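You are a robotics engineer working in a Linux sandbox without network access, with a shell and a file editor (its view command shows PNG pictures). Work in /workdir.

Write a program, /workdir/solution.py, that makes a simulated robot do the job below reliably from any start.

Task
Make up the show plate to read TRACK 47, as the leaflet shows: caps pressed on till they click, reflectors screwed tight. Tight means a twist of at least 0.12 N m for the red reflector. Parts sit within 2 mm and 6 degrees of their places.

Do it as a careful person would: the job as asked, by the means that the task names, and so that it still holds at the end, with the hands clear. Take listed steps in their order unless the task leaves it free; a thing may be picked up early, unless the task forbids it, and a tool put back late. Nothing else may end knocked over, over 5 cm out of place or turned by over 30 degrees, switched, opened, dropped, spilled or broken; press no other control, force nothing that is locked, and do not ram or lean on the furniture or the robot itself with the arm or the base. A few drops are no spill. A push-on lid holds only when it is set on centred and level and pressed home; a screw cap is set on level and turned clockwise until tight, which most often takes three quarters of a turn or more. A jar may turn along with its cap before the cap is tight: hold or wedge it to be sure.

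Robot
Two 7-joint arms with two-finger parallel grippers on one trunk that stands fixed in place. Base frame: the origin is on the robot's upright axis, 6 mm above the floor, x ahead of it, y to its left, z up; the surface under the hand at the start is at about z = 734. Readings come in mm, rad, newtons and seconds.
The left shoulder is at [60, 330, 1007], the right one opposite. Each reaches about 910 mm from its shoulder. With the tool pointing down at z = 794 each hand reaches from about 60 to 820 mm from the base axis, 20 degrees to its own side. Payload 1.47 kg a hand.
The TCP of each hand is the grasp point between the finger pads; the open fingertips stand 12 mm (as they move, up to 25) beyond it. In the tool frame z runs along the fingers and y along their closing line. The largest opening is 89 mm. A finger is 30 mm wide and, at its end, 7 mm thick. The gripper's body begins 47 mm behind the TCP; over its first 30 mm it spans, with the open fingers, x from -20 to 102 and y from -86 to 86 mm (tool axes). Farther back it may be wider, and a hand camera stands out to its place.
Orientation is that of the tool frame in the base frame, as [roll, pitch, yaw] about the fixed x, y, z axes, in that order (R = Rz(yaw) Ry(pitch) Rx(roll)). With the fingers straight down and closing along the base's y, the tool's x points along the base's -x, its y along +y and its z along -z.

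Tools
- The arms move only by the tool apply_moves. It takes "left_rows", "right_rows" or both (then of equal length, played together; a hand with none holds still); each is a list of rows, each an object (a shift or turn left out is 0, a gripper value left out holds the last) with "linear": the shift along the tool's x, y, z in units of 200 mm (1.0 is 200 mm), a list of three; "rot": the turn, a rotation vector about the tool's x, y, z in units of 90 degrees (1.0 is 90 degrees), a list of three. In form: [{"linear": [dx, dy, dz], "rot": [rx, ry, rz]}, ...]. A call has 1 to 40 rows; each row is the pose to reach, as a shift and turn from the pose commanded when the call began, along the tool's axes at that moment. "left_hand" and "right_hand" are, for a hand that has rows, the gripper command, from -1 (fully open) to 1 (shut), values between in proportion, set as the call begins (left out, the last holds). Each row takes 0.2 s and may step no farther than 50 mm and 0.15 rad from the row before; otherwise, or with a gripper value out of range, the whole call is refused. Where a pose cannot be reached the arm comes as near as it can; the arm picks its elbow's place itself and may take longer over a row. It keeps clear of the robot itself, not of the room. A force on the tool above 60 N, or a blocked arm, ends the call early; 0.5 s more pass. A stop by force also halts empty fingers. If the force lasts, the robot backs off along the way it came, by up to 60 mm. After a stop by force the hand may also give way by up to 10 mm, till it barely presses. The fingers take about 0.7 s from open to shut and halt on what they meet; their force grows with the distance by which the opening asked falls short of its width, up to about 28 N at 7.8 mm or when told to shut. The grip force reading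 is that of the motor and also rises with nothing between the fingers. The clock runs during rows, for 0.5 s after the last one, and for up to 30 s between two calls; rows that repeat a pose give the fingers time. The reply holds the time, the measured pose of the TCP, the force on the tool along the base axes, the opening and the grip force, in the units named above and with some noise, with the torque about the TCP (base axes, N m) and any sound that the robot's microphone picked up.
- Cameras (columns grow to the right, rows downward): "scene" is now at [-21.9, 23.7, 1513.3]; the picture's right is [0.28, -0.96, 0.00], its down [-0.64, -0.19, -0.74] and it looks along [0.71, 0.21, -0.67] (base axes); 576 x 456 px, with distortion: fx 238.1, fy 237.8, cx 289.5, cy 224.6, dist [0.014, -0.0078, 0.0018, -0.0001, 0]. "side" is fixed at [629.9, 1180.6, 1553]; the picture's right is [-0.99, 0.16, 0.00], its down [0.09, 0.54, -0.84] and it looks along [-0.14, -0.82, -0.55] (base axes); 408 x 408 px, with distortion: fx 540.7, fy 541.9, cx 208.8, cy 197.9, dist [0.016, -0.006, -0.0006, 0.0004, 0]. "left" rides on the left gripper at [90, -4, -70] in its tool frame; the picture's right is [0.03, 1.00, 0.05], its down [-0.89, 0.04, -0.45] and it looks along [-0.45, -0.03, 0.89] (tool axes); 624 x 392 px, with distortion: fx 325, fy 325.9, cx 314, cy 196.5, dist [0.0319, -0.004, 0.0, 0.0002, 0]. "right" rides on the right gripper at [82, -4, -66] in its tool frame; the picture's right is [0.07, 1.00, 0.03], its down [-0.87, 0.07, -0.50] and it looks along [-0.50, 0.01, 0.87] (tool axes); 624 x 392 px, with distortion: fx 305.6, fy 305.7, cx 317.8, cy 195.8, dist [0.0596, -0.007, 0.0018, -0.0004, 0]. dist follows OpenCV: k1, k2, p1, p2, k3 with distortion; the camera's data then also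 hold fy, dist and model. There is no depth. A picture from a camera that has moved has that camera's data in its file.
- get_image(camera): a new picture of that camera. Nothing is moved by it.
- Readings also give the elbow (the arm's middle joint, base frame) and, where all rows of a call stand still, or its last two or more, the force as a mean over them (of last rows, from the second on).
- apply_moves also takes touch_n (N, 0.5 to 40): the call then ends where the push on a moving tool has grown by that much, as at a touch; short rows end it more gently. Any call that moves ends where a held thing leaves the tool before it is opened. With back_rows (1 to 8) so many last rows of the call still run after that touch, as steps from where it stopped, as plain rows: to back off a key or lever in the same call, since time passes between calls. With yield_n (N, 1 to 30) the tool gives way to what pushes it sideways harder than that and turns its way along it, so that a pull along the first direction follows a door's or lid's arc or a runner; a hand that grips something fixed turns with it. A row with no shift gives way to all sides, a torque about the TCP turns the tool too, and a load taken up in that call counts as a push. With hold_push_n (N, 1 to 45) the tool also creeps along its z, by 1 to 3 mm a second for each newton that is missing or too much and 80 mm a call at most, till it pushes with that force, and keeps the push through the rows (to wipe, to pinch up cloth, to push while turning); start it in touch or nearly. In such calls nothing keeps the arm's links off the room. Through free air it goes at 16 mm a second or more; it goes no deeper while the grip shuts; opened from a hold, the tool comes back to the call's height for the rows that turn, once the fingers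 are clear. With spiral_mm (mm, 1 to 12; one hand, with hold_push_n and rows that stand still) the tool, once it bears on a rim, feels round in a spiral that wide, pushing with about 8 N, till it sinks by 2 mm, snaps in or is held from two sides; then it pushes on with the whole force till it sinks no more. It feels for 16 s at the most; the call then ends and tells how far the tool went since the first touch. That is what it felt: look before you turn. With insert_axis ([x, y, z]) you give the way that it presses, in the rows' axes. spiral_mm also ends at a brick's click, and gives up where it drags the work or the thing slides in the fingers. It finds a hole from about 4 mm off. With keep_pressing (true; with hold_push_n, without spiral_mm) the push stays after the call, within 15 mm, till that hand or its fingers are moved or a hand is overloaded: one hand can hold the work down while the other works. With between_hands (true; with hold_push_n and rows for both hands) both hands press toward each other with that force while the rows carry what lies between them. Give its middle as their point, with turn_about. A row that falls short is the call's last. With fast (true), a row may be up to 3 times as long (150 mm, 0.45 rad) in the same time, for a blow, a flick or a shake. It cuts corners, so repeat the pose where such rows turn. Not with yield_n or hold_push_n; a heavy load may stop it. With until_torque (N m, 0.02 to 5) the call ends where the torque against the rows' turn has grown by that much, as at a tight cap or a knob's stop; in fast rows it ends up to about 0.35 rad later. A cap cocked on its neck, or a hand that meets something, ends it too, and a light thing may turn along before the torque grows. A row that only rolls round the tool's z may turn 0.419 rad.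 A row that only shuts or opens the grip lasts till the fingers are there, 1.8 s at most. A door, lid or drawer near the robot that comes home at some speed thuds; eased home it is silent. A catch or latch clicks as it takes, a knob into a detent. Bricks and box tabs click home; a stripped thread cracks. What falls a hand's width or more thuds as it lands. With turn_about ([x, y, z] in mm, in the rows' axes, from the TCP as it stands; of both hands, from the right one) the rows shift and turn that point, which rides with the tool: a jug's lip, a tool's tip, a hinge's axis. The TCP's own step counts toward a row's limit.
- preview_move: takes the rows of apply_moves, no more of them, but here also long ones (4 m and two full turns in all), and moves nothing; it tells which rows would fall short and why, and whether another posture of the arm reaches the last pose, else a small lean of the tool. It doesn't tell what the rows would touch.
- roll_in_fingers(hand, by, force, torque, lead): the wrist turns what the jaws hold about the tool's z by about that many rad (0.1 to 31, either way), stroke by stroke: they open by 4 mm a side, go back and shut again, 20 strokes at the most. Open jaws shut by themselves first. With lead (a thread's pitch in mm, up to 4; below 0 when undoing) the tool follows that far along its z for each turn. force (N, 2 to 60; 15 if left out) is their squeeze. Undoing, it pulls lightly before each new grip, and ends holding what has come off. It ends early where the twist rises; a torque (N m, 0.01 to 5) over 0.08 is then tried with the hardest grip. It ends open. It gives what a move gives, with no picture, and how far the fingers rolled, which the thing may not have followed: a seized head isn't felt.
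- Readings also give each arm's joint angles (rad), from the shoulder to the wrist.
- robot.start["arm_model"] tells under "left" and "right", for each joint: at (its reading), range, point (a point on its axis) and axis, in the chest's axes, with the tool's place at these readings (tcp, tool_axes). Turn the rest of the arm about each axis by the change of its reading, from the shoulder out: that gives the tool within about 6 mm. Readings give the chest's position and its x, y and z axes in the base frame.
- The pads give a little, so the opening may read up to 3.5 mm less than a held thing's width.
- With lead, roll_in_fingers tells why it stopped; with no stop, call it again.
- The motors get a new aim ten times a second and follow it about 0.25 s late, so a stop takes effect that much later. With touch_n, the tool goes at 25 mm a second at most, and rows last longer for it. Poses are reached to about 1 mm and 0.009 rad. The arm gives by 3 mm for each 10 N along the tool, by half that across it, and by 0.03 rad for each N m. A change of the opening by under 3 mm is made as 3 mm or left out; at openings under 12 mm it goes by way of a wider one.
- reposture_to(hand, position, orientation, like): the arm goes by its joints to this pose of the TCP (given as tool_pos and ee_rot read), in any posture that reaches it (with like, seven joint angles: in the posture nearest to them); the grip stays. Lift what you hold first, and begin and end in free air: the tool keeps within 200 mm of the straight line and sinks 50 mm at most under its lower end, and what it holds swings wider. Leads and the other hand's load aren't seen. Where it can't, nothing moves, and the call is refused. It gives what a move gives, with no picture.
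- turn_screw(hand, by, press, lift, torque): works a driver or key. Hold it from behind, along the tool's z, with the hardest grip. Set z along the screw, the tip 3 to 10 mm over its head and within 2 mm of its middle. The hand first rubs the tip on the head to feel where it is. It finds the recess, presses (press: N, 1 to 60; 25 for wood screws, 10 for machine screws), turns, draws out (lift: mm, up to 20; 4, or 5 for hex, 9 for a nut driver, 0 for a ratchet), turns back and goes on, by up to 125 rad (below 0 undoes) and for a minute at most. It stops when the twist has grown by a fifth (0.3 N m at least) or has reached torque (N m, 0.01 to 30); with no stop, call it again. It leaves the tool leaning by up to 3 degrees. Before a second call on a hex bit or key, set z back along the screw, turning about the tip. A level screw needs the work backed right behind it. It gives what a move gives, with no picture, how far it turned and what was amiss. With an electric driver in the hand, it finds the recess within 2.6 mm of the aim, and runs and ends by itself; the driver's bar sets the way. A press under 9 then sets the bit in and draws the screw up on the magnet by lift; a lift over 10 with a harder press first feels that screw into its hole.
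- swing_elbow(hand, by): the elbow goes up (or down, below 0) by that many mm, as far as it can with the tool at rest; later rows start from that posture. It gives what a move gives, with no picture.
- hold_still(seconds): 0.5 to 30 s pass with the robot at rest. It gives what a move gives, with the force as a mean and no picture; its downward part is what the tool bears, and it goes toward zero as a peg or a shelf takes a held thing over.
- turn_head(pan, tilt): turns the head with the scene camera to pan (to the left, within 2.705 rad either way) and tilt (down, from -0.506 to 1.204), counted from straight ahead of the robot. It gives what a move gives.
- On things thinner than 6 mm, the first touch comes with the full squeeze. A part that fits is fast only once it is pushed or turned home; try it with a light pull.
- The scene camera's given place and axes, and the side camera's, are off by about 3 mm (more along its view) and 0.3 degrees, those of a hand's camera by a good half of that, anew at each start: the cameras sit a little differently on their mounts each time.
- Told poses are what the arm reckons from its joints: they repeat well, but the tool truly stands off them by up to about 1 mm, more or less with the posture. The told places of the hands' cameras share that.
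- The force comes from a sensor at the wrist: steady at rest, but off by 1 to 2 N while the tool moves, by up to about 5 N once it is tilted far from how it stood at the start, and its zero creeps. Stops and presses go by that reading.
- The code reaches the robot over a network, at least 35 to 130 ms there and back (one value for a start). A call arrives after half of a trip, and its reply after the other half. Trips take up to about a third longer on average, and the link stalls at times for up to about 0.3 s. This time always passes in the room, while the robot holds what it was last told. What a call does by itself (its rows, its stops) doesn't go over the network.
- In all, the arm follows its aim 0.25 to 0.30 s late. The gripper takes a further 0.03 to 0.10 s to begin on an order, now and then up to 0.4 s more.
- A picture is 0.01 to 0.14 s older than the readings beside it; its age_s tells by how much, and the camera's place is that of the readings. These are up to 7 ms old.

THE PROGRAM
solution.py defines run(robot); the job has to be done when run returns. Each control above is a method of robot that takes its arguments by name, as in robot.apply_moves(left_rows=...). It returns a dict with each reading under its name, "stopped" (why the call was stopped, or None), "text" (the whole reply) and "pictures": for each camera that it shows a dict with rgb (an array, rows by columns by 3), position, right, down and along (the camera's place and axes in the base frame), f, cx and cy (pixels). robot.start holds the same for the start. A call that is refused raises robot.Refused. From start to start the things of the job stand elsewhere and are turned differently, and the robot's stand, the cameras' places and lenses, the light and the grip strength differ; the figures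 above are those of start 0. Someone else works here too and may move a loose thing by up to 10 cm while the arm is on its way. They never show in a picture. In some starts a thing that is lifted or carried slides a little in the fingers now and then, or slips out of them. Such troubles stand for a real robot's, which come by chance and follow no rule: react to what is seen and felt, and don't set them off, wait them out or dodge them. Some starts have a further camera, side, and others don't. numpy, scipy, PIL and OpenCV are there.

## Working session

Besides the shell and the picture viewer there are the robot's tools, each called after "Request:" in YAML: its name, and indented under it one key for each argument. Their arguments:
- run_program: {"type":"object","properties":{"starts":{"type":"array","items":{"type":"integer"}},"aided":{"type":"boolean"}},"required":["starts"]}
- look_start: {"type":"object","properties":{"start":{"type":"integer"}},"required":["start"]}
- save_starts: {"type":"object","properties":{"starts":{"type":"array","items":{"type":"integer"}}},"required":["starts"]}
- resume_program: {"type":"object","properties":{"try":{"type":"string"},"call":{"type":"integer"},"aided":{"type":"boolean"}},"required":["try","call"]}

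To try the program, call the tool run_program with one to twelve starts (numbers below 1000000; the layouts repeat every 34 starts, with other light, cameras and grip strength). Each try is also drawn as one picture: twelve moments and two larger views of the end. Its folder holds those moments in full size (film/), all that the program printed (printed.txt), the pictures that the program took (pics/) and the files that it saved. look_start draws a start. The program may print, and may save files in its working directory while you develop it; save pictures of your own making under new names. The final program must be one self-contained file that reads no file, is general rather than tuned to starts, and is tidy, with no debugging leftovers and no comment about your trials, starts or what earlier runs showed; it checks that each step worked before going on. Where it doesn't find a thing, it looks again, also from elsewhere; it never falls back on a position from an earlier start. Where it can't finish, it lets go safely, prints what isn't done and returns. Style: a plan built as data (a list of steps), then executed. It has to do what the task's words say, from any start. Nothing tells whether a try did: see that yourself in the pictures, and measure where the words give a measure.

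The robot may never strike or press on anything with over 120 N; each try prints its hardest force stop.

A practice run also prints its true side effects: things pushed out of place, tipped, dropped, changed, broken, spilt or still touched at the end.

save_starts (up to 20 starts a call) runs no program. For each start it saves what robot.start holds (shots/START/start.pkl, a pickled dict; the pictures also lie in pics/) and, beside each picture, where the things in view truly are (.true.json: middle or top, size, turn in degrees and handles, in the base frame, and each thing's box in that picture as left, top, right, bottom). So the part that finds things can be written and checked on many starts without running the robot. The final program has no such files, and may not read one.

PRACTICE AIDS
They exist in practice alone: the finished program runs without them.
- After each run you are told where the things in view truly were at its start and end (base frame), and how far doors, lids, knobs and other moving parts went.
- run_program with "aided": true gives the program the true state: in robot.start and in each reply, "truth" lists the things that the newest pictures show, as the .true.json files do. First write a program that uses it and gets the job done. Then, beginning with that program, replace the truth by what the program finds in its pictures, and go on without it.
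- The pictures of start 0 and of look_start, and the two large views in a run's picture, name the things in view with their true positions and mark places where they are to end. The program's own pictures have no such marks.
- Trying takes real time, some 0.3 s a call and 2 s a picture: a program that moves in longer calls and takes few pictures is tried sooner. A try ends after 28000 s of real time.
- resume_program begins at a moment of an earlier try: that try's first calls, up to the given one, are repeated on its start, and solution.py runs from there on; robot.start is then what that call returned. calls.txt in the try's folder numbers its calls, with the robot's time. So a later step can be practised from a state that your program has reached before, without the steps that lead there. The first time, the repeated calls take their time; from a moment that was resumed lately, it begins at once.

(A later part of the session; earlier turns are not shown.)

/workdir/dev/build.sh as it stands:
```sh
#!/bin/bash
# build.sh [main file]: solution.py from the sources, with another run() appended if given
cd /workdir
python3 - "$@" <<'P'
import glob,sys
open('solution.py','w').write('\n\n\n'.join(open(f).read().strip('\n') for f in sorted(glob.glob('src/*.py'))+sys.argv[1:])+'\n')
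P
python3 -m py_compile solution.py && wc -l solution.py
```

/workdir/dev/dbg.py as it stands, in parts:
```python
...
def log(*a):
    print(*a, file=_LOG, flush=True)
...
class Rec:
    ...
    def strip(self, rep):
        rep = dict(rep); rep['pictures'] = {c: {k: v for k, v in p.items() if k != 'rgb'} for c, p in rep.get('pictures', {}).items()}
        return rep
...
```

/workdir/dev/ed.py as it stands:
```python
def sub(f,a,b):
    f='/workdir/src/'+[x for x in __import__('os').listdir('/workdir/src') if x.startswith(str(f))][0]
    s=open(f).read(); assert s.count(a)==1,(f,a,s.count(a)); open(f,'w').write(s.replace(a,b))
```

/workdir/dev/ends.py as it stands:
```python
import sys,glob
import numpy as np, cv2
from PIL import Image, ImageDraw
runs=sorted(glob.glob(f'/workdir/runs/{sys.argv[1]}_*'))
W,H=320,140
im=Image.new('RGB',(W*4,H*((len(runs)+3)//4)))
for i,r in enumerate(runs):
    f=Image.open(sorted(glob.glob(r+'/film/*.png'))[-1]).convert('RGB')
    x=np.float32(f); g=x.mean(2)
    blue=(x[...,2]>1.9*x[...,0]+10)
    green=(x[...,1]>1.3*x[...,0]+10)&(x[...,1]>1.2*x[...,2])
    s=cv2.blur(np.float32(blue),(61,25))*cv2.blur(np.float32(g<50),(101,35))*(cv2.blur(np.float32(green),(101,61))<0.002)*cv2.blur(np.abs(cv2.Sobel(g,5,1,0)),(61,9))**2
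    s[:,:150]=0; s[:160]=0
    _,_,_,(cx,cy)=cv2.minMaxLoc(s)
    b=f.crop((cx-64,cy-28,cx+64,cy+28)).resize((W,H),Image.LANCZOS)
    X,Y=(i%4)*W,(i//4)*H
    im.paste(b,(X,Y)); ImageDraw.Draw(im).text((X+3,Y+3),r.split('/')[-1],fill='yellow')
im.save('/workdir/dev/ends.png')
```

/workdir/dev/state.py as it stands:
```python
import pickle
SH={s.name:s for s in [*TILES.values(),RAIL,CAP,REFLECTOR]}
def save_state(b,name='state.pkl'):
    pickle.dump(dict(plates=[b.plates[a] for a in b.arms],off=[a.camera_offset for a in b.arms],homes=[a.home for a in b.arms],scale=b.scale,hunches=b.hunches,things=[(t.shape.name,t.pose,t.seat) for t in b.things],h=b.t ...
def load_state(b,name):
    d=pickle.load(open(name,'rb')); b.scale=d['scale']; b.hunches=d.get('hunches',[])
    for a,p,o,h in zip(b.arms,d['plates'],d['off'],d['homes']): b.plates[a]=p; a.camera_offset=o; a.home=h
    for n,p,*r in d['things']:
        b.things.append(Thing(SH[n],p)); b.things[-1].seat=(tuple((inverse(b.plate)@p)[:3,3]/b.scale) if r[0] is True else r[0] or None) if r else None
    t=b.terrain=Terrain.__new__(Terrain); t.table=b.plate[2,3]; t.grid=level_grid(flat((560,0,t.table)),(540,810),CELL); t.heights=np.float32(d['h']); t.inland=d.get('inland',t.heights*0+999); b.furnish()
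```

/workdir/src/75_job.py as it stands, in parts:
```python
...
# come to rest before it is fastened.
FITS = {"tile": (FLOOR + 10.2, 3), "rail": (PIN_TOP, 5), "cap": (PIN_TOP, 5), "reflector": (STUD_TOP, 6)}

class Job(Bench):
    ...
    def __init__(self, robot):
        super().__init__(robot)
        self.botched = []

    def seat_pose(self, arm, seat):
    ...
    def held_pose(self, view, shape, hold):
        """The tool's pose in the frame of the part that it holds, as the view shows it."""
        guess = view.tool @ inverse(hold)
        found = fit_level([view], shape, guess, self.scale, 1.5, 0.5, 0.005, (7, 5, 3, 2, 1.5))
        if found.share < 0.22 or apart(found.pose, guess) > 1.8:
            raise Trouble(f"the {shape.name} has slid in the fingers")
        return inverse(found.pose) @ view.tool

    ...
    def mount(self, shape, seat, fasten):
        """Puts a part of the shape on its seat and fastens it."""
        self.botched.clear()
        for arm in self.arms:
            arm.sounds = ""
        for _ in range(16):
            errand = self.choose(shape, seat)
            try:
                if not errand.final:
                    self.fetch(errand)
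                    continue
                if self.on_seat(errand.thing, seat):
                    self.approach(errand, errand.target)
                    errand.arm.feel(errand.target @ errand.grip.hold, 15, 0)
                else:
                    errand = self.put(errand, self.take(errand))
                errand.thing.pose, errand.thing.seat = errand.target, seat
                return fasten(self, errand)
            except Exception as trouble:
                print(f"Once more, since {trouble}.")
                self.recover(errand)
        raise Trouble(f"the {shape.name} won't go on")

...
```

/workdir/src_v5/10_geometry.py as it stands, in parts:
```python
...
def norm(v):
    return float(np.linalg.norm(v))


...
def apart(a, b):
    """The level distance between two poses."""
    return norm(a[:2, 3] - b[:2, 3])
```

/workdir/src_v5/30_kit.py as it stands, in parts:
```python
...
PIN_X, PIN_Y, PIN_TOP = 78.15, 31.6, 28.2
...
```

```bash
cd /workdir; cat > dev/C <<'P'
#!/bin/bash
# C RUN: clicks, twists, odd sounds
for r in /workdir/runs/$1_*; do echo $(basename $r) twists $(grep REFL $r/log.txt | awk '{print $3}' | tr '\n' ' ') $(grep -o 'heard: [a-z ]*' $r/log.txt | sort | uniq -c | tr '\n' ' ') leant $(grep -c leant $r/log.txt) err $(grep -c Error $r/log.txt); done
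P
chmod +x dev/C; dev/C 049; python3 dev/ends.py 049; n=$(grep -n "60 N\|overload\|force on the tool" runs/049_start186500/log.txt | head -1 | cut -d: -f1); echo line $n; sed -n "$((n-22)),$((n+8))p" runs/049_start186500/log.txt | cut -c1-260
```

```text
049_start185809 twists 0.41 0.56 4 heard: snap leant 0 err 0
049_start186500 twists 0.61 0.55 4 heard: snap leant 0 err 0
049_start222602 twists 0.48 0.43 4 heard: snap leant 0 err 0
049_start234375 twists 0.54 0.4 4 heard: snap leant 0 err 0
049_start241089 twists 0.4 0.31 4 heard: snap leant 0 err 0
049_start3001 twists 0.3 0.32 4 heard: snap leant 0 err 0
049_start323325 twists 0.33 0.31 4 heard: snap leant 0 err 0
049_start350440 twists 0.43 0.46 4 heard: snap leant 0 err 0
049_start6957 twists 0.33 0.31 4 heard: snap leant 0 err 0
049_start862914 twists 0.36 0.31 4 heard: snap leant 0 err 0
049_start971864 twists 0.43 0.46 4 heard: snap leant 0 err 0
049_start973003 twists 0.59 0.64 4 heard: snap leant 0 err 0
line 307
   #211 pic
  sight9 tile 0.90 [ 3.43 -0.82 -0.03] [ 0.   0.  -0.2] at [682.3 158.8 745.5]
   #212 348.1 apply l 2  [683.2, 155.7, 815.4] F[0.4, 0.6, -0.2] Tz-0.02 w57.2 q3=220.1 
   #213 350.6 apply l 9 {'touch_n': 2.5} [683.7, 156.1, 771.9] F[0.6, 0.5, -0.2] Tz0.0 w57.2 q3=217.0 
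   #214 352.9 apply l 14 {'touch_n': 2.5} [683.9, 155.9, 766.5] F[0.6, 0.4, 0.5] Tz-0.01 w57.2 q3=215.8 row 8: touch
   #215 353.9 apply l 2  [684.0, 156.0, 766.5] F[-0.8, 0.7, 3.4] Tz0.0 w57.2 q3=215.8 
  gap[touch_table] tile -0.20
   #216 pic
  sight1 tile 0.60 [ 0.18 -0.05 -0.02] [0.  0.  0.2] at [682.3 158.6 745.3]
   #217 355.1 apply l 2  [683.5, 155.9, 773.1] F[0.5, 0.5, -0.2] Tz-0.01 w57.2 q3=217.0 
   #218 357.1 apply l 3 {'left_hand': 0.13} [683.7, 155.9, 773.4] F[0.4, 0.4, -0.1] Tz-0.01 w42.8 q3=217.0 
   #219 358.9 apply l 6  [683.5, 156.2, 815.8] F[0.4, 0.4, -0.4] Tz-0.01 w42.8 q3=221.9 
   #220 359.9 repos l 0  [683.6, 155.7, 815.2] F[0.4, 0.4, -0.2] Tz-0.02 w42.8 q3=229.0 
   #221 363.1 apply l 13  [619.0, -101.3, 815.6] F[0.5, 0.3, -0.4] Tz-0.01 w42.8 q3=149.9 
   #222 pic
  fit[held_pose] tile C share 0.48/185 d [ 0.03 -0.44  0.06] [-0.  0.  0.] at [618.5 -99.  787.9] s0.9994 
  fit[plate_in] plate share 0.57/207 d [ 0.08 -0.15 -0.  ] [-0.  0. -0.] at [ 619.2 -103.2  745.6] s0.9994 
   #223 364.9 apply l 5 {'touch_n': 3} [619.8, -101.3, 796.5] F[0.5, 0.3, -0.3] Tz0.0 w42.8 q3=147.9 
   #224 pic
  fit[held_pose] tile C share 0.49/184 d [ 1.02  0.04 -0.88] [-0.  0. -0.] at [619.4 -99.5 768. ] s0.9994 
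  fit[plate_in] plate share 0.55/164 d [-0.32 -0.19  0.08] [-0.  0. -0.] at [ 619.2 -102.8  745.6] s0.9994 
   #225 366.1 apply l 2 {'touch_n': 3} [619.1, -100.4, 792.4] F[0.4, 0.3, -0.2] Tz-0.01 w42.8 q3=148.2 
   #226 368.1 apply l 16 {'touch_n': 2.5} [619.9, -100.1, 787.8] F[0.1, -0.4, 1.7] Tz-0.02 w36.0 q3=148.0 stops so far: 1, the hardest at 60 N | row 8: the force on the tool passed its limit at 60 N (the readings are from after the stop); the commanded pose is
!! TROUBLE the part slipped from the left hand 
   #227 369.6 apply l 3 {'left_hand': -0.27} [620.0, -100.4, 787.1] F[0.4, 0.2, -0.2] Tz0.0 w56.0 q3=148.0 stops so far: 1, the hardest at 60 N
   #228 371.0 apply l 4  [619.5, -100.1, 814.4] F[0.6, 0.3, -0.2] Tz0.0 w56.0 q3=150.0 stops so far: 1, the hardest at 60 N
  >look_about [620. -97. 760.]
   #229 372.1 repos l 0  [620.0, -99.9, 815.8] F[0.4, 0.3, -0.3] Tz0.0 w56.0 q3=143.0 stops so far: 1, the hardest at 60 N
   #230 374.7 apply l 9  [624.9, -64.0, 895.7] F[0.4, 0.2, -0.2] Tz0.0 w56.0 q3=169.9 stops so far: 1, the hardest at 60 N
   #231 pic
   #232 378.8 apply l 17  [596.1, -79.1, 895.7] F[0.6, 0.3, -0.2] Tz0.0 w56.0 q3=148.0 stops so far: 1, the hardest at 60 N
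```

View /workdir/dev/ends.png

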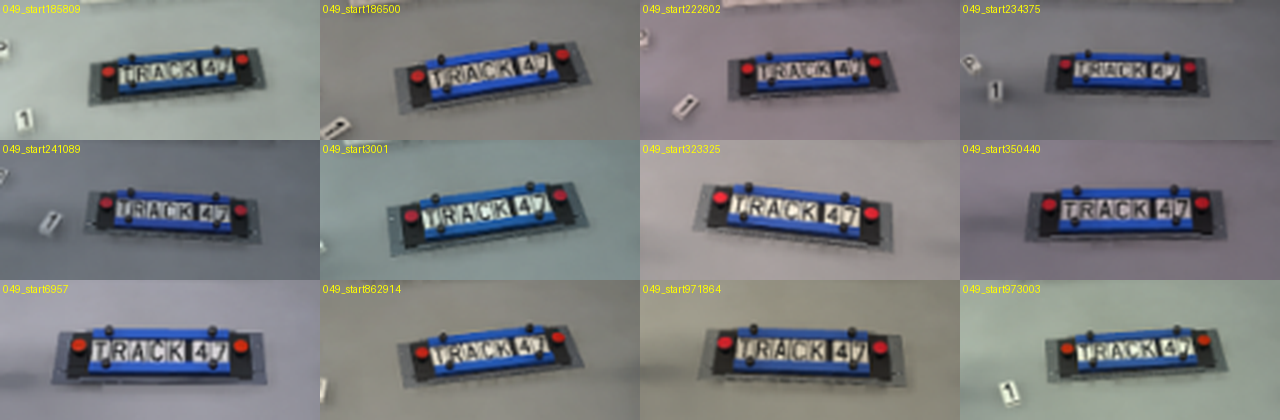

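```bash
cd /workdir && cat > dev/t21.py <<'P'
import re,glob,sys,numpy as np
rows=[]
for f in sorted(sum([glob.glob(f'/workdir/runs/{r}_*/log.txt') for r in sys.argv[1:]],[])):
    k=0;cur=[]
    for l in open(f):
        if l.startswith(' = take'): k=0;cur=[]; yaw=float(re.search(r'grip \[ *(-?[\d.]+)',l)[1])
        m=re.search(r'fit\[held_pose\] (\w+).*share ([\d.]+)/(\d+) d \[([^\]]*)\]',l)
        if m:
            d=np.array(m[4].split(),float); c,s=np.cos(np.radians(yaw)),np.sin(np.radians(yaw))
            r=[f.split('/')[-2],m[1],k,float(m[2]),np.array([c*d[0]+s*d[1],-s*d[0]+c*d[1],d[2]]),[]]; rows.append(r);cur.append(r); k+=1
        m=re.search(r'gap\[insert\] \w+ (.*)',l)
        if m: [r[5].append(m[1]) for r in cur]
        if l.startswith('!!'): [r[5].append(l[11:35].strip()) for r in cur]
for kind in ('tile','rail','cap','reflector'):
    for k in (0,1):
        R=[r for r in rows if r[1]==kind and min(r[2],1)==k]; D=np.array([r[4] for r in R]); n=np.linalg.norm(D,axis=1)
        print(kind,k,len(R),'mean',D.mean(0).round(2),'pct',np.percentile(n,[50,90,98]).round(2))
        for i in np.argsort(-n)[:(7 if kind=='tile' else 3)]: print('     ',R[i][0],R[i][3],R[i][4].round(2),R[i][5])
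P
python3 dev/t21.py 034 036 038 046 048 049
```

```text
tile 0 357 mean [-0.06  0.01  0.17] pct [0.44 0.81 1.19]
      034_start24 0.55 [-3.45 -0.4   0.18] ['the tile 7 has slid in t']
      034_start11 0.42 [-2.65 -0.66  0.37] ['the tile 7 has slid in t']
      034_start24 0.58 [-2.22  0.1   0.01] ['the tile T has slid in t']
      048_start214 0.72 [-2.13 -0.2   0.39] ['the tile 7 has slid in t']
      049_start186500 0.43 [-0.85  0.71 -0.81] ['7.40', '7.40', '7.20', '4.20', '4.40', '7.10', '6.20', 'the part slipped from th']
      046_start100 0.5 [-1.2   0.09 -0.39] ['4.88', '4.88', '1.98']
      046_start93 0.45 [ 1.1  -0.38  0.32] ['0.68']
tile 1 436 mean [-0.09 -0.    0.09] pct [0.2  0.47 0.64]
      034_start24 0.75 [-1.41 -0.17  0.53] ['3.82', '3.62', '3.92', '3.92', '3.52', '4.32', '3.72', '1.52']
      049_start186500 0.49 [-1.02 -0.04 -0.88] ['the part slipped from th']
      034_start10 0.61 [-1.1   0.04  0.12] ['1.20']
      048_start228 0.44 [-0.71  0.01  0.16] ['0.71']
      049_start323325 0.49 [-0.71  0.02  0.11] ['0.43']
      038_start31 0.47 [-0.61  0.02  0.33] ['4.67', '4.57', '4.37', '4.27', '4.57', '4.57', '1.57']
      036_start16 0.51 [-0.67 -0.03 -0.14] ['0.83']
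rail 0 101 mean [ 0.12 -0.   -0.02] pct [0.47 0.77 1.61]
      034_start10 0.44 [ 1.65  0.06 -0.37] ['16.91', '16.31', '16.41', '16.21', '16.31', '16.51', '16.21', '16.41', "the rail doesn't go into"]
      034_start10 0.3 [ 1.62  0.11 -0.13] ['the rail has slid in the']
      034_start10 0.36 [ 1.58  0.05 -0.29] ['17.41', '17.21', '17.11', '16.91', '17.01', '16.71', 'the rail has slid in the']
rail 1 116 mean [ 0.09 -0.   -0.1 ] pct [0.2  0.58 1.73]
      034_start10 0.42 [ 2.16 -0.04 -0.22] ['the rail has slid in the']
      034_start10 0.39 [ 1.89 -0.09 -0.33] ['the rail has slid in the']
      034_start10 0.39 [ 1.78 -0.06 -0.22] ['17.01', '16.71', 'the rail has slid in the']
cap 0 191 mean [ 0.19 -0.   -0.1 ] pct [0.42 0.8  1.28]
      049_start323325 1.0 [ 1.75 -0.15  0.15] ['1.95']
      034_start11 0.61 [ 1.32 -0.25  0.36] ['0.89']
      034_start7 1.0 [ 1.29  0.21 -0.28] ['1.59']
cap 1 193 mean [ 0.02 -0.01 -0.05] pct [0.16 0.37 0.6 ]
      049_start241089 0.57 [ 0.72  0.41 -0.14] ['7.71', '1.61']
      038_start25 0.7 [-0.62 -0.48 -0.07] ['1.33']
      036_start20 0.51 [-0.46  0.56 -0.16] ['1.79']
reflector 0 95 mean [-0.16  0.02  0.01] pct [0.35 0.72 1.37]
      036_start15 0.7 [-2.35  0.38 -0.61] ['the reflector has slid i']
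      038_start33 0.52 [-1.61  0.56 -0.4 ] ['7.01', 'the reflector has slid i']
      049_start186500 0.82 [-1.3   0.07 -0.19] ['4.31']
reflector 1 95 mean [-0.08 -0.    0.09] pct [0.17 0.39 0.5 ]
      038_start33 0.51 [-3.25  0.03 -0.64] ['the reflector has slid i']
      049_start3001 0.98 [-0.39  0.02  0.4 ] ['4.33']
      049_start222602 0.92 [-0.3   0.02  0.39] ['3.47']
```

```bash
cd /workdir && W=170 dev/E 049_start973003 | grep -B9 -A12 "doesn't lie"
```

```text
 gap[touch_table] rail -0.11
 sight1 rail 0.89 [0.45 0.04 0.03] [0. 0. -0.] at [803.9 -69.4 749.2]
 gap[set_down] rail -0.84
 = take rail right final [537.13 -73.29 749.86] [-0. 0. -84.2] grip [0. -0. 0.] [0. 0. 29.] -> [596.98 -67.25 759.03] [-0. 0. -84.2]
 sight9 rail 1.00 [-1.21 -0.09 -0.] [0. 0. -0.8] at [536.9 -72.1 749.8]
 gap[touch_table] rail 0.27
 sight1 rail 0.88 [1.21 -0.04 0.02] [-0. 0. -0.] at [537. -73.3 749.6]
 gap[insert] rail 4.03
 fit[lies_right] rail share 0.92/136 d [-0.03 -0.25 2.75] [0.8 -1.5 0.] at [596.7 -67.3 761.8] s0.9487 
!! TROUBLE the rail doesn't lie in its place 
 >look_about [597. -67. 759.]
 settle rail [597.43 -67.19 762.03] [5.8 -1.5 -84.3] low 8.7 share 0.92/381
 = found [('rail', '[597.74 -67.57 761.51] [5.9 -1.6 -84.3]')] glimpses []
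 = take rail left STAGE [597.74 -67.57 761.51] [5.9 -1.6 -84.3] grip [0. -0. 6.] [0. -2. 28.] -> [537.42 -73.72 749.35] [-0. -0. -84.2]
 sight9 rail 0.86 [-0.95 -0.05 0.05] [-0. 0. 0.] at [597.6 -66.6 761.5]
 gap[take] rail 1.21
 sight1 rail 0.77 [0.41 0.04 0.07] [0. 0. -0.1] at [597.7 -67. 761.6]
 gap[set_down] rail 0.48
 = take rail left final [537.42 -73.72 749.35] [-0. -0. -84.2] grip [180. -0. 0.] [0. 0. 29.] -> [597.27 -67.62 758.53] [-0. -0. -84.2]
 sight9 rail 0.95 [0.96 -0.32 -0.06] [0. 0. -0.1] at [537.2 -74.7 749.3]
 gap[touch_table] rail -0.08
 sight1 rail 0.87 [0.02 -0.23 0.06] [0. 0. 0.] at [537. -74.7 749.3]
```

```bash
cd /workdir && for k in tile rail cap reflector; do echo -n "$k: "; cat runs/0{34,36,38,46,48,49}_*/log.txt | grep "gap\[insert\] $k" | awk '{printf "%.1f\n", int($3*2+100.5)/2-50}' | sort -n | uniq -c | awk '{printf "%s:%s ", $2, $1}'; echo; done; grep -B8 -A3 "gap\[insert\] rail 4.03" runs/049_start973003/log.txt | cut -c1-170; grep "gap\[insert\] rail" runs/049_start973003/log.txt
```

```text
tile: 0.0:39 0.5:153 1.0:125 1.5:24 2.0:3 2.5:3 3.0:4 3.5:22 4.0:35 4.5:20 5.0:2 6.0:1 7.0:2 7.5:2 
rail: -1.0:1 -0.5:1 0.0:11 0.5:26 1.0:35 1.5:18 2.0:5 4.0:1 6.0:1 16.0:2 16.5:6 17.0:5 17.5:1 
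cap: 1.0:24 1.5:88 2.0:72 2.5:7 7.5:2 
reflector: 3.0:10 3.5:29 4.0:26 4.5:20 5.0:8 7.0:1 
  fit[plate_in] plate share 0.00/1 d [0. 0. 0.] [0. 0. 0.] at [626.8 -64.2 749.8] s0.9487 
   #400 631.3 apply r 3 {'touch_n': 3} [597.1, -67.5, 813.9] F[0.2, -0.2, 0.1] Tz0.0 w17.2 q3=-203.0 
   #401 pic
  fit[held_pose] rail share 0.88/104 d [ 0.04  0.06 -0.07] [-0.   0.   0.1] at [596.9 -67.4 783.4] s0.9487 
  fit[plate_in] plate share 0.00/1 d [0. 0. 0.] [0. 0. 0.] at [626.8 -64.2 749.8] s0.9487 
   #402 632.6 apply r 3 {'touch_n': 3} [597.2, -67.6, 807.8] F[0.1, -0.3, 0.2] Tz0.0 w17.2 q3=-202.0 
   #403 636.8 apply r 24 {'touch_n': 2.5} [597.3, -67.5, 793.7] F[0.3, -0.2, 1.3] Tz-0.01 w17.2 q3=-200.0 row 18: touch
   #404 637.8 apply r 2  [597.4, -67.3, 793.3] F[-0.5, -0.1, 3.6] Tz-0.07 w17.2 q3=-198.9 
  gap[insert] rail 4.03
   #405 638.5 apply r 1  [597.4, -67.4, 793.6] F[0.1, -0.1, 1.6] Tz-0.02 w17.2 q3=-200.0 
   #406 640.0 apply r 3 {'right_hand': 0.5} [597.4, -67.5, 793.6] F[0.4, 0.1, 0.6] Tz0.0 w22.5 q3=-200.0 
   #407 641.4 apply r 4  [596.9, -67.8, 821.6] F[0.3, 0.1, 0.5] Tz0.0 w22.5 q3=-206.1 
  gap[insert] rail 0.02
  gap[insert] rail 4.03
  gap[insert] rail 1.17
```

```bash
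cd /workdir/dev && python3 - <<'P'
from ed import sub
sub(75,'"rail": (PIN_TOP, 5)','"rail": (PIN_TOP, 3)')
sub(75,"        self.botched = []\n","        self.botched, self.retries = [], 0\n")
sub(75,"if found.share < 0.22 or apart(found.pose, guess) > 1.8:","if found.share < 0.22 or norm((found.pose - guess)[:3, 3]) > 1.25 + 0.25 * self.retries:")
sub(75,"        self.botched.clear()\n","        self.botched, self.retries = [], 0\n")
sub(75,'''                print(f"Once more, since {trouble}.")
''','''                print(f"Once more, since {trouble}.")
                self.retries += 1
''')
P
cd .. && dev/build.sh dev/state.py dev/dbg.py
```

```text
1866 solution.py
```

Request:
run_program:
  starts: [601772,977110,756226,698122,229190,203411,770457,220366,427985,333895,25035]
  aided: false

```text
start 601772: the program ran to its end; ended at 1286 s after 666 calls; force stops 0; side effects: none; picture: runs/050_start601772/film.png
truly, at the start (base frame, mm): letter t tile middle [594.0, 393.0, 751.0], turned 114.0 degrees; letter r tile middle [455.0, 300.0, 751.0], turned -114.0 degrees; letter a tile middle [763.0, 403.0, 751.0], turned -40.0 degrees; letter c tile middle [735.0, 280.0, 751.0], turned 115.0 degrees; letter k tile middle [828.0, 348.0, 751.0], turned -47.0 degrees; figure four tile middle [668.0, 217.0, 751.0], turned -75.0 degrees; figure seven tile middle [570.0, 223.0, 751.0], turned -35.0 degrees; clamp rail middle [763.0, 93.0, 752.0], turned -102.0 degrees; clamp rail middle [829.0, 138.0, 752.0], turned -83.0 degrees; black push cap middle [551.0, 75.0, 752.0], turned -178.0 degrees; black push cap middle [632.0, -223.0, 752.0], turned 161.0 degrees; black push cap middle [520.0, -108.0, 752.0], turned -166.0 degrees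; black push cap middle [659.0, -339.0, 752.0], turned 51.0 degrees; red reflector middle [722.0, -235.0, 755.0], turned 143.0 degrees; red reflector middle [702.0, -160.0, 755.0], turned -74.0 degrees; show plate back middle [653.0, 26.0, 762.0], turned -89.0 degrees
truly, at the end (base frame, mm): letter t tile middle [652.0, 116.0, 758.0], turned -90.0 degrees; letter r tile middle [653.0, 87.0, 758.0], turned -89.0 degrees; letter a tile middle [653.0, 59.0, 758.0], turned -89.0 degrees; letter c tile middle [653.0, 30.0, 758.0], turned -89.0 degrees; letter k tile middle [654.0, 2.0, 758.0], turned -89.0 degrees; figure four tile middle [654.0, -37.0, 758.0], turned -89.0 degrees; figure seven tile middle [655.0, -65.0, 758.0], turned -89.0 degrees; clamp rail middle [685.0, 25.0, 762.0], turned -89.0 degrees; clamp rail middle [622.0, 25.0, 762.0], turned -89.0 degrees; black push cap middle [684.0, 104.0, 774.0], turned -177.0 degrees; black push cap middle [623.0, -54.0, 774.0], turned 161.0 degrees; black push cap middle [621.0, 104.0, 774.0], turned 96.0 degrees; red reflector middle [655.0, -96.0, 770.0], turned -58.0 degrees; red reflector middle [652.0, 146.0, 770.0], turned -5.0 degrees; figure one tile middle [632.0, 279.0, 751.0], turned -109.0 degrees; letter p tile middle [651.0, 354.0, 751.0], turned -73.0 degrees
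Done: the plate reads TRACK 47.

start 977110: the program ran to its end; ended at 1118 s after 572 calls; force stops 0; side effects: none; picture: runs/050_start977110/film.png
truly, at the start (base frame, mm): letter t tile middle [317.0, 245.0, 746.0], turned -24.0 degrees; letter r tile middle [692.0, 188.0, 746.0], turned -122.0 degrees; letter a tile middle [744.0, 286.0, 746.0], turned -174.0 degrees; letter c tile middle [392.0, 211.0, 746.0], turned 1.0 degrees; letter k tile middle [609.0, 244.0, 746.0], turned 2.0 degrees; figure four tile middle [547.0, 352.0, 746.0], turned 104.0 degrees; figure seven tile middle [382.0, 374.0, 746.0], turned 129.0 degrees; clamp rail middle [650.0, 56.0, 747.0], turned -100.0 degrees; clamp rail middle [729.0, 2.0, 747.0], turned -82.0 degrees; black push cap middle [347.0, 4.0, 747.0], turned -56.0 degrees; black push cap middle [452.0, -117.0, 747.0], turned -154.0 degrees; black push cap middle [659.0, -195.0, 747.0], turned 46.0 degrees; black push cap middle [681.0, -4.0, 747.0], turned 87.0 degrees; red reflector middle [554.0, -280.0, 750.0], turned 86.0 degrees; red reflector middle [567.0, -232.0, 750.0], turned 81.0 degrees; show plate back middle [562.0, 26.0, 757.0], turned -91.0 degrees
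truly, at the end (base frame, mm): letter t tile middle [564.0, 115.0, 753.0], turned -91.0 degrees; letter r tile middle [563.0, 86.0, 753.0], turned -91.0 degrees; letter a tile middle [563.0, 58.0, 753.0], turned -91.0 degrees; letter c tile middle [562.0, 30.0, 753.0], turned -91.0 degrees; letter k tile middle [562.0, 2.0, 753.0], turned -91.0 degrees; figure four tile middle [561.0, -36.0, 753.0], turned -91.0 degrees; figure seven tile middle [561.0, -64.0, 753.0], turned -91.0 degrees; clamp rail middle [593.0, 24.0, 756.0], turned -91.0 degrees; clamp rail middle [531.0, 26.0, 756.0], turned -91.0 degrees; black push cap middle [533.0, 104.0, 768.0], turned -12.0 degrees; black push cap middle [592.0, -53.0, 768.0], turned -155.0 degrees; black push cap middle [530.0, -51.0, 768.0], turned 44.0 degrees; black push cap middle [595.0, 103.0, 768.0], turned 86.0 degrees; red reflector middle [560.0, -94.0, 765.0], turned 31.0 degrees; red reflector middle [565.0, 145.0, 765.0], turned -26.0 degrees; figure one tile middle [479.0, 298.0, 746.0], turned -73.0 degrees
Once more, since the reflector has moved.
Done: the plate reads TRACK 47.

start 756226: the program ran to its end; ended at 1287 s after 690 calls; force stops 0; side effects: none; picture: runs/050_start756226/film.png
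truly, at the start (base frame, mm): letter t tile middle [406.0, 74.0, 741.0], turned 65.0 degrees; letter r tile middle [638.0, 184.0, 741.0], turned 84.0 degrees; letter a tile middle [712.0, 7.0, 741.0], turned 67.0 degrees; letter c tile middle [876.0, 259.0, 741.0], turned 57.0 degrees; letter k tile middle [772.0, 303.0, 741.0], turned -29.0 degrees; figure four tile middle [706.0, -174.0, 741.0], turned -173.0 degrees; figure seven tile middle [454.0, 208.0, 741.0], turned -171.0 degrees; clamp rail middle [448.0, -25.0, 742.0], turned -108.0 degrees; clamp rail middle [772.0, -49.0, 742.0], turned -83.0 degrees; black push cap middle [507.0, -176.0, 742.0], turned -21.0 degrees; black push cap middle [643.0, -339.0, 742.0], turned 0.0 degrees; black push cap middle [695.0, -379.0, 742.0], turned 128.0 degrees; black push cap middle [652.0, -196.0, 742.0], turned 49.0 degrees; red reflector middle [558.0, -347.0, 745.0], turned 73.0 degrees; red reflector middle [758.0, -256.0, 745.0], turned 105.0 degrees; figure one tile middle [532.0, 217.0, 741.0], turned -141.0 degrees
truly, at the end (base frame, mm): letter t tile middle [597.0, 38.0, 748.0], turned -91.0 degrees; letter r tile middle [596.0, 10.0, 748.0], turned -91.0 degrees; letter a tile middle [596.0, -17.0, 748.0], turned -91.0 degrees; letter c tile middle [595.0, -45.0, 748.0], turned -91.0 degrees; letter k tile middle [594.0, -72.0, 748.0], turned -91.0 degrees; figure four tile middle [594.0, -109.0, 748.0], turned -91.0 degrees; figure seven tile middle [593.0, -137.0, 748.0], turned -91.0 degrees; clamp rail middle [625.0, -50.0, 751.0], turned -91.0 degrees; clamp rail middle [564.0, -49.0, 751.0], turned -91.0 degrees; black push cap middle [624.0, -126.0, 763.0], turned -22.0 degrees; black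 push cap middle [566.0, 27.0, 763.0], turned 44.0 degrees; black push cap middle [627.0, 26.0, 763.0], turned 172.0 degrees; black push cap middle [563.0, -125.0, 763.0], turned 48.0 degrees; red reflector middle [597.0, 67.0, 759.0], turned -56.0 degrees; red reflector middle [593.0, -166.0, 759.0], turned -114.0 degrees; purple bolt pot middle [534.0, 393.0, 768.0], turned -70.0 degrees
Once more, since the tile C has moved.
Done: the plate reads TRACK 47.

start 698122: the program ran to its end; ended at 1227 s after 665 calls; force stops 0; side effects: none; picture: runs/050_start698122/film.png
truly, at the start (base frame, mm): letter t tile middle [423.0, 358.0, 739.0], turned 104.0 degrees; letter r tile middle [631.0, 284.0, 739.0], turned 98.0 degrees; letter a tile middle [804.0, 339.0, 739.0], turned 137.0 degrees; letter c tile middle [732.0, 221.0, 739.0], turned -62.0 degrees; letter k tile middle [388.0, 266.0, 739.0], turned -17.0 degrees; figure four tile middle [721.0, 305.0, 739.0], turned 76.0 degrees; figure seven tile middle [485.0, 136.0, 739.0], turned 0.0 degrees; clamp rail middle [678.0, 150.0, 739.0], turned -77.0 degrees; clamp rail middle [735.0, 57.0, 739.0], turned -87.0 degrees; black push cap middle [635.0, -196.0, 740.0], turned -52.0 degrees; black push cap middle [683.0, -174.0, 740.0], turned 31.0 degrees; black push cap middle [866.0, -251.0, 740.0], turned -6.0 degrees; black push cap middle [674.0, -258.0, 740.0], turned -107.0 degrees; red reflector middle [463.0, 14.0, 742.0], turned 4.0 degrees; red reflector middle [663.0, -54.0, 742.0], turned 92.0 degrees; figure one tile middle [520.0, 269.0, 739.0], turned -72.0 degrees
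truly, at the end (base frame, mm): letter t tile middle [583.0, 132.0, 746.0], turned -89.0 degrees; letter r tile middle [584.0, 103.0, 746.0], turned -89.0 degrees; letter a tile middle [584.0, 74.0, 746.0], turned -89.0 degrees; letter c tile middle [585.0, 45.0, 746.0], turned -89.0 degrees; letter k tile middle [585.0, 17.0, 746.0], turned -89.0 degrees; figure four tile middle [586.0, -22.0, 746.0], turned -88.0 degrees; figure seven tile middle [587.0, -51.0, 746.0], turned -89.0 degrees; clamp rail middle [617.0, 42.0, 749.0], turned -89.0 degrees; clamp rail middle [553.0, 40.0, 749.0], turned -89.0 degrees; black push cap middle [551.0, 119.0, 761.0], turned 85.0 degrees; black push cap middle [615.0, 121.0, 761.0], turned -13.0 degrees; black push cap middle [618.0, -38.0, 761.0], turned -106.0 degrees; red reflector middle [582.0, 163.0, 757.0], turned -145.0 degrees; red reflector middle [587.0, -82.0, 757.0], turned -58.0 degrees; figure one tile middle [520.0, 269.0, 739.0], turned -72.0 degrees; purple bolt pot middle [506.0, 489.0, 762.0], turned -79.0 degrees
Done: the plate reads TRACK 47.

start 229190: the program ran to its end; ended at 1116 s after 600 calls; force stops 0; side effects: none; picture: runs/050_start229190/film.png
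truly, at the start (base frame, mm): letter t tile middle [626.0, 436.0, 751.0], turned 97.0 degrees; letter r tile middle [339.0, 321.0, 751.0], turned -89.0 degrees; letter a tile middle [759.0, 358.0, 751.0], turned 23.0 degrees; letter c tile middle [709.0, 316.0, 751.0], turned -168.0 degrees; letter k tile middle [418.0, 290.0, 751.0], turned -64.0 degrees; figure four tile middle [518.0, 193.0, 751.0], turned 113.0 degrees; figure seven tile middle [716.0, 407.0, 751.0], turned 138.0 degrees; clamp rail middle [691.0, 146.0, 751.0], turned 101.0 degrees; clamp rail middle [809.0, 23.0, 751.0], turned -93.0 degrees; black push cap middle [455.0, -192.0, 752.0], turned -33.0 degrees; black push cap middle [742.0, -262.0, 752.0], turned 77.0 degrees; black push cap middle [493.0, 151.0, 752.0], turned 130.0 degrees; black push cap middle [545.0, -135.0, 752.0], turned -2.0 degrees; red reflector middle [685.0, -200.0, 754.0], turned 31.0 degrees; red reflector middle [429.0, 67.0, 754.0], turned 57.0 degrees; show plate back middle [614.0, 53.0, 761.0], turned -85.0 degrees
truly, at the end (base frame, mm): letter t tile middle [607.0, 140.0, 757.0], turned -85.0 degrees; letter r tile middle [610.0, 113.0, 757.0], turned -86.0 degrees; letter a tile middle [612.0, 86.0, 757.0], turned -85.0 degrees; letter c tile middle [614.0, 58.0, 757.0], turned -85.0 degrees; letter k tile middle [616.0, 30.0, 757.0], turned -85.0 degrees; figure four tile middle [619.0, -6.0, 757.0], turned -85.0 degrees; figure seven tile middle [622.0, -34.0, 757.0], turned -85.0 degrees; clamp rail middle [645.0, 56.0, 760.0], turned 95.0 degrees; clamp rail middle [584.0, 51.0, 760.0], turned -85.0 degrees; black push cap middle [651.0, -20.0, 772.0], turned -29.0 degrees; black push cap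 middle [590.0, -25.0, 772.0], turned 82.0 degrees; black push cap middle [639.0, 131.0, 772.0], turned 134.0 degrees; black push cap middle [578.0, 126.0, 772.0], turned -87.0 degrees; red reflector middle [624.0, -63.0, 769.0], turned 131.0 degrees; red reflector middle [605.0, 169.0, 769.0], turned 162.0 degrees; figure one tile middle [580.0, 271.0, 751.0], turned -110.0 degrees
Once more, since the tile 4 has moved.
Once more, since the part slipped from the right hand.
Done: the plate reads TRACK 47.

start 203411: the program ran to its end; ended at 1268 s after 708 calls; force stops 0; side effects: none; picture: runs/050_start203411/film.png
truly, at the start (base frame, mm): letter t tile middle [408.0, 27.0, 754.0], turned 22.0 degrees; letter r tile middle [742.0, 159.0, 754.0], turned 146.0 degrees; letter a tile middle [711.0, 68.0, 754.0], turned 24.0 degrees; letter c tile middle [672.0, 304.0, 754.0], turned -88.0 degrees; letter k tile middle [442.0, -48.0, 754.0], turned 63.0 degrees; figure four tile middle [476.0, 246.0, 754.0], turned 173.0 degrees; figure seven tile middle [795.0, 216.0, 754.0], turned 114.0 degrees; clamp rail middle [734.0, -119.0, 754.0], turned -108.0 degrees; clamp rail middle [809.0, -70.0, 754.0], turned -92.0 degrees; black push cap middle [751.0, -306.0, 755.0], turned -160.0 degrees; black push cap middle [532.0, -228.0, 755.0], turned -154.0 degrees; black push cap middle [606.0, -372.0, 755.0], turned 79.0 degrees; black push cap middle [770.0, -453.0, 755.0], turned -33.0 degrees; red reflector middle [474.0, -127.0, 757.0], turned 125.0 degrees; red reflector middle [753.0, -251.0, 757.0], turned -103.0 degrees; show plate back middle [629.0, -76.0, 764.0], turned -94.0 degrees
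truly, at the end (base frame, mm): letter t tile middle [636.0, 13.0, 760.0], turned -94.0 degrees; letter r tile middle [634.0, -15.0, 760.0], turned -94.0 degrees; letter a tile middle [632.0, -43.0, 760.0], turned -94.0 degrees; letter c tile middle [630.0, -70.0, 760.0], turned -94.0 degrees; letter k tile middle [628.0, -98.0, 760.0], turned -95.0 degrees; figure four tile middle [624.0, -135.0, 760.0], turned -94.0 degrees; figure seven tile middle [622.0, -163.0, 760.0], turned -94.0 degrees; clamp rail middle [660.0, -78.0, 764.0], turned -94.0 degrees; clamp rail middle [598.0, -73.0, 764.0], turned -94.0 degrees; black push cap middle [654.0, -154.0, 775.0], turned 151.0 degrees; black push cap middle [605.0, 3.0, 775.0], turned -114.0 degrees; black push cap middle [666.0, -2.0, 775.0], turned 120.0 degrees; black push cap middle [593.0, -149.0, 775.0], turned -128.0 degrees; red reflector middle [638.0, 42.0, 772.0], turned 132.0 degrees; red reflector middle [620.0, -193.0, 772.0], turned -97.0 degrees; purple bolt pot middle [570.0, 383.0, 776.0], turned -130.0 degrees
Once more, since the tile R has moved.
Once more, since the tile 4 has slid in the fingers.
Once more, since the part slipped from the right hand.
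Done: the plate reads TRACK 47.

start 770457: the program ran to its end; ended at 2538 s after 1487 calls; force stops 0; side effects: none; picture: runs/050_start770457/film.png
truly, at the start (base frame, mm): letter t tile middle [724.0, 332.0, 738.0], turned -127.0 degrees; letter r tile middle [700.0, 157.0, 738.0], turned -133.0 degrees; letter a tile middle [608.0, 137.0, 738.0], turned -90.0 degrees; letter c tile middle [508.0, 14.0, 738.0], turned 171.0 degrees; letter k tile middle [375.0, 171.0, 738.0], turned 53.0 degrees; figure four tile middle [456.0, 76.0, 738.0], turned -119.0 degrees; figure seven tile middle [728.0, 246.0, 738.0], turned -1.0 degrees; clamp rail middle [825.0, -266.0, 738.0], turned 103.0 degrees; clamp rail middle [768.0, 31.0, 738.0], turned -81.0 degrees; black push cap middle [471.0, -197.0, 739.0], turned -15.0 degrees; black push cap middle [467.0, -143.0, 739.0], turned -118.0 degrees; black push cap middle [706.0, -99.0, 739.0], turned 80.0 degrees; black push cap middle [795.0, -149.0, 739.0], turned 110.0 degrees; red reflector middle [688.0, -206.0, 742.0], turned -17.0 degrees; red reflector middle [449.0, -83.0, 742.0], turned -130.0 degrees; show plate back middle [628.0, -51.0, 748.0], turned -83.0 degrees
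truly, at the end (base frame, mm): letter t tile middle [618.0, 34.0, 745.0], turned -83.0 degrees; letter r tile middle [621.0, 7.0, 745.0], turned -84.0 degrees; letter a tile middle [624.0, -20.0, 745.0], turned -83.0 degrees; letter c tile middle [627.0, -46.0, 745.0], turned -84.0 degrees; letter k tile middle [630.0, -73.0, 745.0], turned -84.0 degrees; figure four tile middle [634.0, -109.0, 745.0], turned -84.0 degrees; figure seven tile middle [637.0, -135.0, 745.0], turned -83.0 degrees; clamp rail middle [598.0, -54.0, 748.0], turned 96.0 degrees; clamp rail middle [658.0, -48.0, 748.0], turned -83.0 degrees; black push cap middle [590.0, 20.0, 759.0], turned -9.0 degrees; black push cap middle [649.0, 26.0, 759.0], turned -112.0 degrees; black push cap middle [666.0, -121.0, 759.0], turned 86.0 degrees; black push cap middle [607.0, -128.0, 759.0], turned -61.0 degrees; red reflector middle [615.0, 63.0, 756.0], turned 139.0 degrees; red reflector middle [641.0, -164.0, 756.0], turned -64.0 degrees; purple bolt pot middle [515.0, 412.0, 763.0], turned -53.0 degrees
Once more, since the part slipped from the left hand.
Once more, since the part slipped from the right hand.
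Once more, since the cap doesn't go into its seat.
Once more, since the cap doesn't go into its seat.
Once more, since the cap doesn't go into its seat.
Once more, since the cap doesn't go into its seat.
Once more, since the cap doesn't go into its seat.
Once more, since the cap doesn't go into its seat.
Once more, since the cap doesn't go into its seat.
Once more, since the cap doesn't go into its seat.
Once more, since the cap doesn't go into its seat.
Once more, since the cap doesn't go into its seat.
Done: the plate reads TRACK 47.

start 220366: the program ran to its end; ended at 1157 s after 630 calls; force stops 0; side effects: none; picture: runs/050_start220366/film.png
truly, at the start (base frame, mm): letter t tile middle [722.0, 312.0, 751.0], turned 42.0 degrees; letter r tile middle [729.0, 184.0, 751.0], turned 161.0 degrees; letter a tile middle [707.0, -33.0, 751.0], turned -179.0 degrees; letter c tile middle [662.0, 185.0, 751.0], turned -96.0 degrees; letter k tile middle [699.0, 252.0, 751.0], turned 90.0 degrees; figure four tile middle [493.0, 275.0, 751.0], turned -23.0 degrees; figure seven tile middle [575.0, 328.0, 751.0], turned 52.0 degrees; clamp rail middle [512.0, -21.0, 752.0], turned -81.0 degrees; clamp rail middle [792.0, -44.0, 752.0], turned -87.0 degrees; black push cap middle [594.0, -283.0, 752.0], turned 104.0 degrees; black push cap middle [691.0, -227.0, 752.0], turned 168.0 degrees; black push cap middle [754.0, -267.0, 752.0], turned -179.0 degrees; black push cap middle [631.0, -442.0, 752.0], turned -24.0 degrees; red reflector middle [674.0, -297.0, 755.0], turned 53.0 degrees; red reflector middle [697.0, -107.0, 755.0], turned -59.0 degrees; figure one tile middle [550.0, 224.0, 751.0], turned -54.0 degrees
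truly, at the end (base frame, mm): letter t tile middle [599.0, 35.0, 758.0], turned -85.0 degrees; letter r tile middle [602.0, 6.0, 758.0], turned -85.0 degrees; letter a tile middle [604.0, -22.0, 758.0], turned -85.0 degrees; letter c tile middle [607.0, -51.0, 758.0], turned -85.0 degrees; letter k tile middle [609.0, -80.0, 758.0], turned -85.0 degrees; figure four tile middle [613.0, -118.0, 758.0], turned -85.0 degrees; figure seven tile middle [615.0, -147.0, 758.0], turned -85.0 degrees; clamp rail middle [639.0, -54.0, 761.0], turned -85.0 degrees; clamp rail middle [576.0, -59.0, 761.0], turned -85.0 degrees; black push cap middle [569.0, 20.0, 774.0], turned 154.0 degrees; black push cap middle [583.0, -138.0, 774.0], turned 173.0 degrees; black push cap middle [646.0, -132.0, 774.0], turned -174.0 degrees; black push cap middle [632.0, 26.0, 774.0], turned 26.0 degrees; red reflector middle [597.0, 65.0, 770.0], turned 139.0 degrees; red reflector middle [618.0, -177.0, 770.0], turned -19.0 degrees; purple bolt pot middle [469.0, 391.0, 775.0], turned -169.0 degrees
Once more, since the rail has slid in the fingers.
Done: the plate reads TRACK 47.

start 427985: the program ran to its end; ended at 1487 s after 790 calls; force stops 0; side effects: none; picture: runs/050_start427985/film.png
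truly, at the start (base frame, mm): letter t tile middle [424.0, 5.0, 752.0], turned 7.0 degrees; letter r tile middle [569.0, 278.0, 752.0], turned -47.0 degrees; letter a tile middle [670.0, 301.0, 752.0], turned 160.0 degrees; letter c tile middle [760.0, 42.0, 752.0], turned 165.0 degrees; letter k tile middle [754.0, 134.0, 752.0], turned 36.0 degrees; figure four tile middle [798.0, 179.0, 752.0], turned -143.0 degrees; figure seven tile middle [465.0, 219.0, 752.0], turned -51.0 degrees; clamp rail middle [687.0, -84.0, 753.0], turned -97.0 degrees; clamp rail middle [732.0, -122.0, 753.0], turned -97.0 degrees; black push cap middle [608.0, -321.0, 753.0], turned -96.0 degrees; black push cap middle [696.0, -259.0, 753.0], turned 72.0 degrees; black push cap middle [712.0, 47.0, 753.0], turned -20.0 degrees; black push cap middle [499.0, -318.0, 753.0], turned 40.0 degrees; red reflector middle [370.0, -272.0, 756.0], turned -4.0 degrees; red reflector middle [447.0, -407.0, 756.0], turned 156.0 degrees; figure one tile middle [607.0, 148.0, 752.0], turned -157.0 degrees
truly, at the end (base frame, mm): letter t tile middle [604.0, -4.0, 759.0], turned -95.0 degrees; letter r tile middle [601.0, -33.0, 759.0], turned -95.0 degrees; letter a tile middle [599.0, -61.0, 759.0], turned -95.0 degrees; letter c tile middle [596.0, -89.0, 759.0], turned -95.0 degrees; letter k tile middle [594.0, -118.0, 759.0], turned -95.0 degrees; figure four tile middle [590.0, -156.0, 759.0], turned -95.0 degrees; figure seven tile middle [587.0, -184.0, 759.0], turned -95.0 degrees; clamp rail middle [627.0, -97.0, 762.0], turned -95.0 degrees; clamp rail middle [564.0, -91.0, 762.0], turned -95.0 degrees; black push cap middle [634.0, -19.0, 774.0], turned -58.0 degrees; black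 push cap middle [620.0, -175.0, 774.0], turned 67.0 degrees; black push cap middle [558.0, -169.0, 774.0], turned -117.0 degrees; red reflector middle [606.0, 26.0, 771.0], turned -129.0 degrees; red reflector middle [585.0, -214.0, 771.0], turned -59.0 degrees; purple bolt pot middle [602.0, 342.0, 775.0], turned -150.0 degrees; letter p tile middle [623.0, 220.0, 752.0], turned -124.0 degrees
Once more, since the rail has slid in the fingers.
Once more, since the rail has slid in the fingers.
Once more, since the rail has slid in the fingers.
Done: the plate reads TRACK 47.

start 333895: the program ran to its end; ended at 1241 s after 667 calls; force stops 0; side effects: none; picture: runs/050_start333895/film.png
truly, at the start (base frame, mm): letter t tile middle [715.0, 155.0, 739.0], turned -77.0 degrees; letter r tile middle [390.0, 197.0, 739.0], turned 145.0 degrees; letter a tile middle [584.0, 277.0, 739.0], turned -155.0 degrees; letter c tile middle [451.0, -78.0, 739.0], turned -87.0 degrees; letter k tile middle [319.0, 71.0, 739.0], turned 1.0 degrees; figure four tile middle [640.0, 77.0, 739.0], turned 38.0 degrees; figure seven tile middle [731.0, 252.0, 739.0], turned -68.0 degrees; clamp rail middle [706.0, -123.0, 740.0], turned 76.0 degrees; clamp rail middle [727.0, -244.0, 740.0], turned -96.0 degrees; black push cap middle [741.0, -369.0, 740.0], turned 2.0 degrees; black push cap middle [458.0, -211.0, 740.0], turned 142.0 degrees; black push cap middle [681.0, -401.0, 740.0], turned -148.0 degrees; black push cap middle [540.0, -329.0, 740.0], turned -146.0 degrees; red reflector middle [509.0, -449.0, 743.0], turned 27.0 degrees; red reflector middle [540.0, -369.0, 743.0], turned 25.0 degrees; figure one tile middle [492.0, 139.0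, 739.0], turned -74.0 degrees
truly, at the end (base frame, mm): letter t tile middle [561.0, -30.0, 746.0], turned -89.0 degrees; letter r tile middle [562.0, -57.0, 746.0], turned -89.0 degrees; letter a tile middle [563.0, -83.0, 746.0], turned -89.0 degrees; letter c tile middle [563.0, -110.0, 746.0], turned -89.0 degrees; letter k tile middle [564.0, -137.0, 746.0], turned -89.0 degrees; figure four tile middle [564.0, -173.0, 746.0], turned -89.0 degrees; figure seven tile middle [565.0, -200.0, 746.0], turned -89.0 degrees; clamp rail middle [533.0, -116.0, 749.0], turned 91.0 degrees; clamp rail middle [593.0, -114.0, 749.0], turned -89.0 degrees; black push cap middle [535.0, -189.0, 760.0], turned 48.0 degrees; black push cap middle [591.0, -40.0, 760.0], turned 143.0 degrees; black push cap middle [532.0, -41.0, 760.0], turned -102.0 degrees; black push cap middle [594.0, -188.0, 760.0], turned 125.0 degrees; red reflector middle [561.0, -1.0, 757.0], turned -168.0 degrees; red reflector middle [566.0, -228.0, 757.0], turned 145.0 degrees; purple bolt pot middle [511.0, 328.0, 765.0], turned -111.0 degrees
Once more, since the left hand finds no free way.
Once more, since the left hand finds no free way.
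Once more, since the cap has slid in the fingers.
Done: the plate reads TRACK 47.

start 25035: the program ran to its end; ended at 1226 s after 633 calls; force stops 0; side effects: none; picture: runs/050_start25035/film.png
truly, at the start (base frame, mm): letter t tile middle [431.0, 49.0, 742.0], turned 56.0 degrees; letter r tile middle [477.0, -52.0, 742.0], turned 75.0 degrees; letter a tile middle [858.0, 186.0, 742.0], turned 79.0 degrees; letter c tile middle [723.0, 28.0, 742.0], turned 115.0 degrees; letter k tile middle [505.0, 21.0, 742.0], turned -21.0 degrees; figure four tile middle [505.0, 176.0, 742.0], turned -109.0 degrees; figure seven tile middle [756.0, 224.0, 742.0], turned -148.0 degrees; clamp rail middle [718.0, -163.0, 743.0], turned 78.0 degrees; clamp rail middle [789.0, -61.0, 743.0], turned -98.0 degrees; black push cap middle [722.0, -414.0, 743.0], turned -109.0 degrees; black push cap middle [539.0, -161.0, 743.0], turned 169.0 degrees; black push cap middle [734.0, -303.0, 743.0], turned 98.0 degrees; black push cap middle [615.0, -285.0, 743.0], turned -178.0 degrees; red reflector middle [447.0, -200.0, 746.0], turned 54.0 degrees; red reflector middle [651.0, -344.0, 746.0], turned -48.0 degrees; figure one tile middle [555.0, 224.0, 742.0], turned -111.0 degrees
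truly, at the end (base frame, mm): letter t tile middle [623.0, 16.0, 749.0], turned -93.0 degrees; letter r tile middle [621.0, -13.0, 749.0], turned -93.0 degrees; letter a tile middle [619.0, -42.0, 749.0], turned -93.0 degrees; letter c tile middle [618.0, -71.0, 749.0], turned -94.0 degrees; letter k tile middle [616.0, -100.0, 749.0], turned -93.0 degrees; figure four tile middle [614.0, -139.0, 749.0], turned -93.0 degrees; figure seven tile middle [613.0, -167.0, 749.0], turned -93.0 degrees; clamp rail middle [649.0, -77.0, 753.0], turned 87.0 degrees; clamp rail middle [586.0, -74.0, 753.0], turned -93.0 degrees; black push cap middle [654.0, 2.0, 765.0], turned -68.0 degrees; black push cap middle [581.0, -154.0, 765.0], turned 165.0 degrees; black push cap middle [590.0, 6.0, 765.0], turned 139.0 degrees; black push cap middle [645.0, -157.0, 765.0], turned 179.0 degrees; red reflector middle [611.0, -198.0, 761.0], turned -31.0 degrees; red reflector middle [625.0, 47.0, 761.0], turned -89.0 degrees; purple bolt pot middle [593.0, 362.0, 767.0], turned -90.0 degrees
Once more, since the cap has moved.
Done: the plate reads TRACK 47.
```

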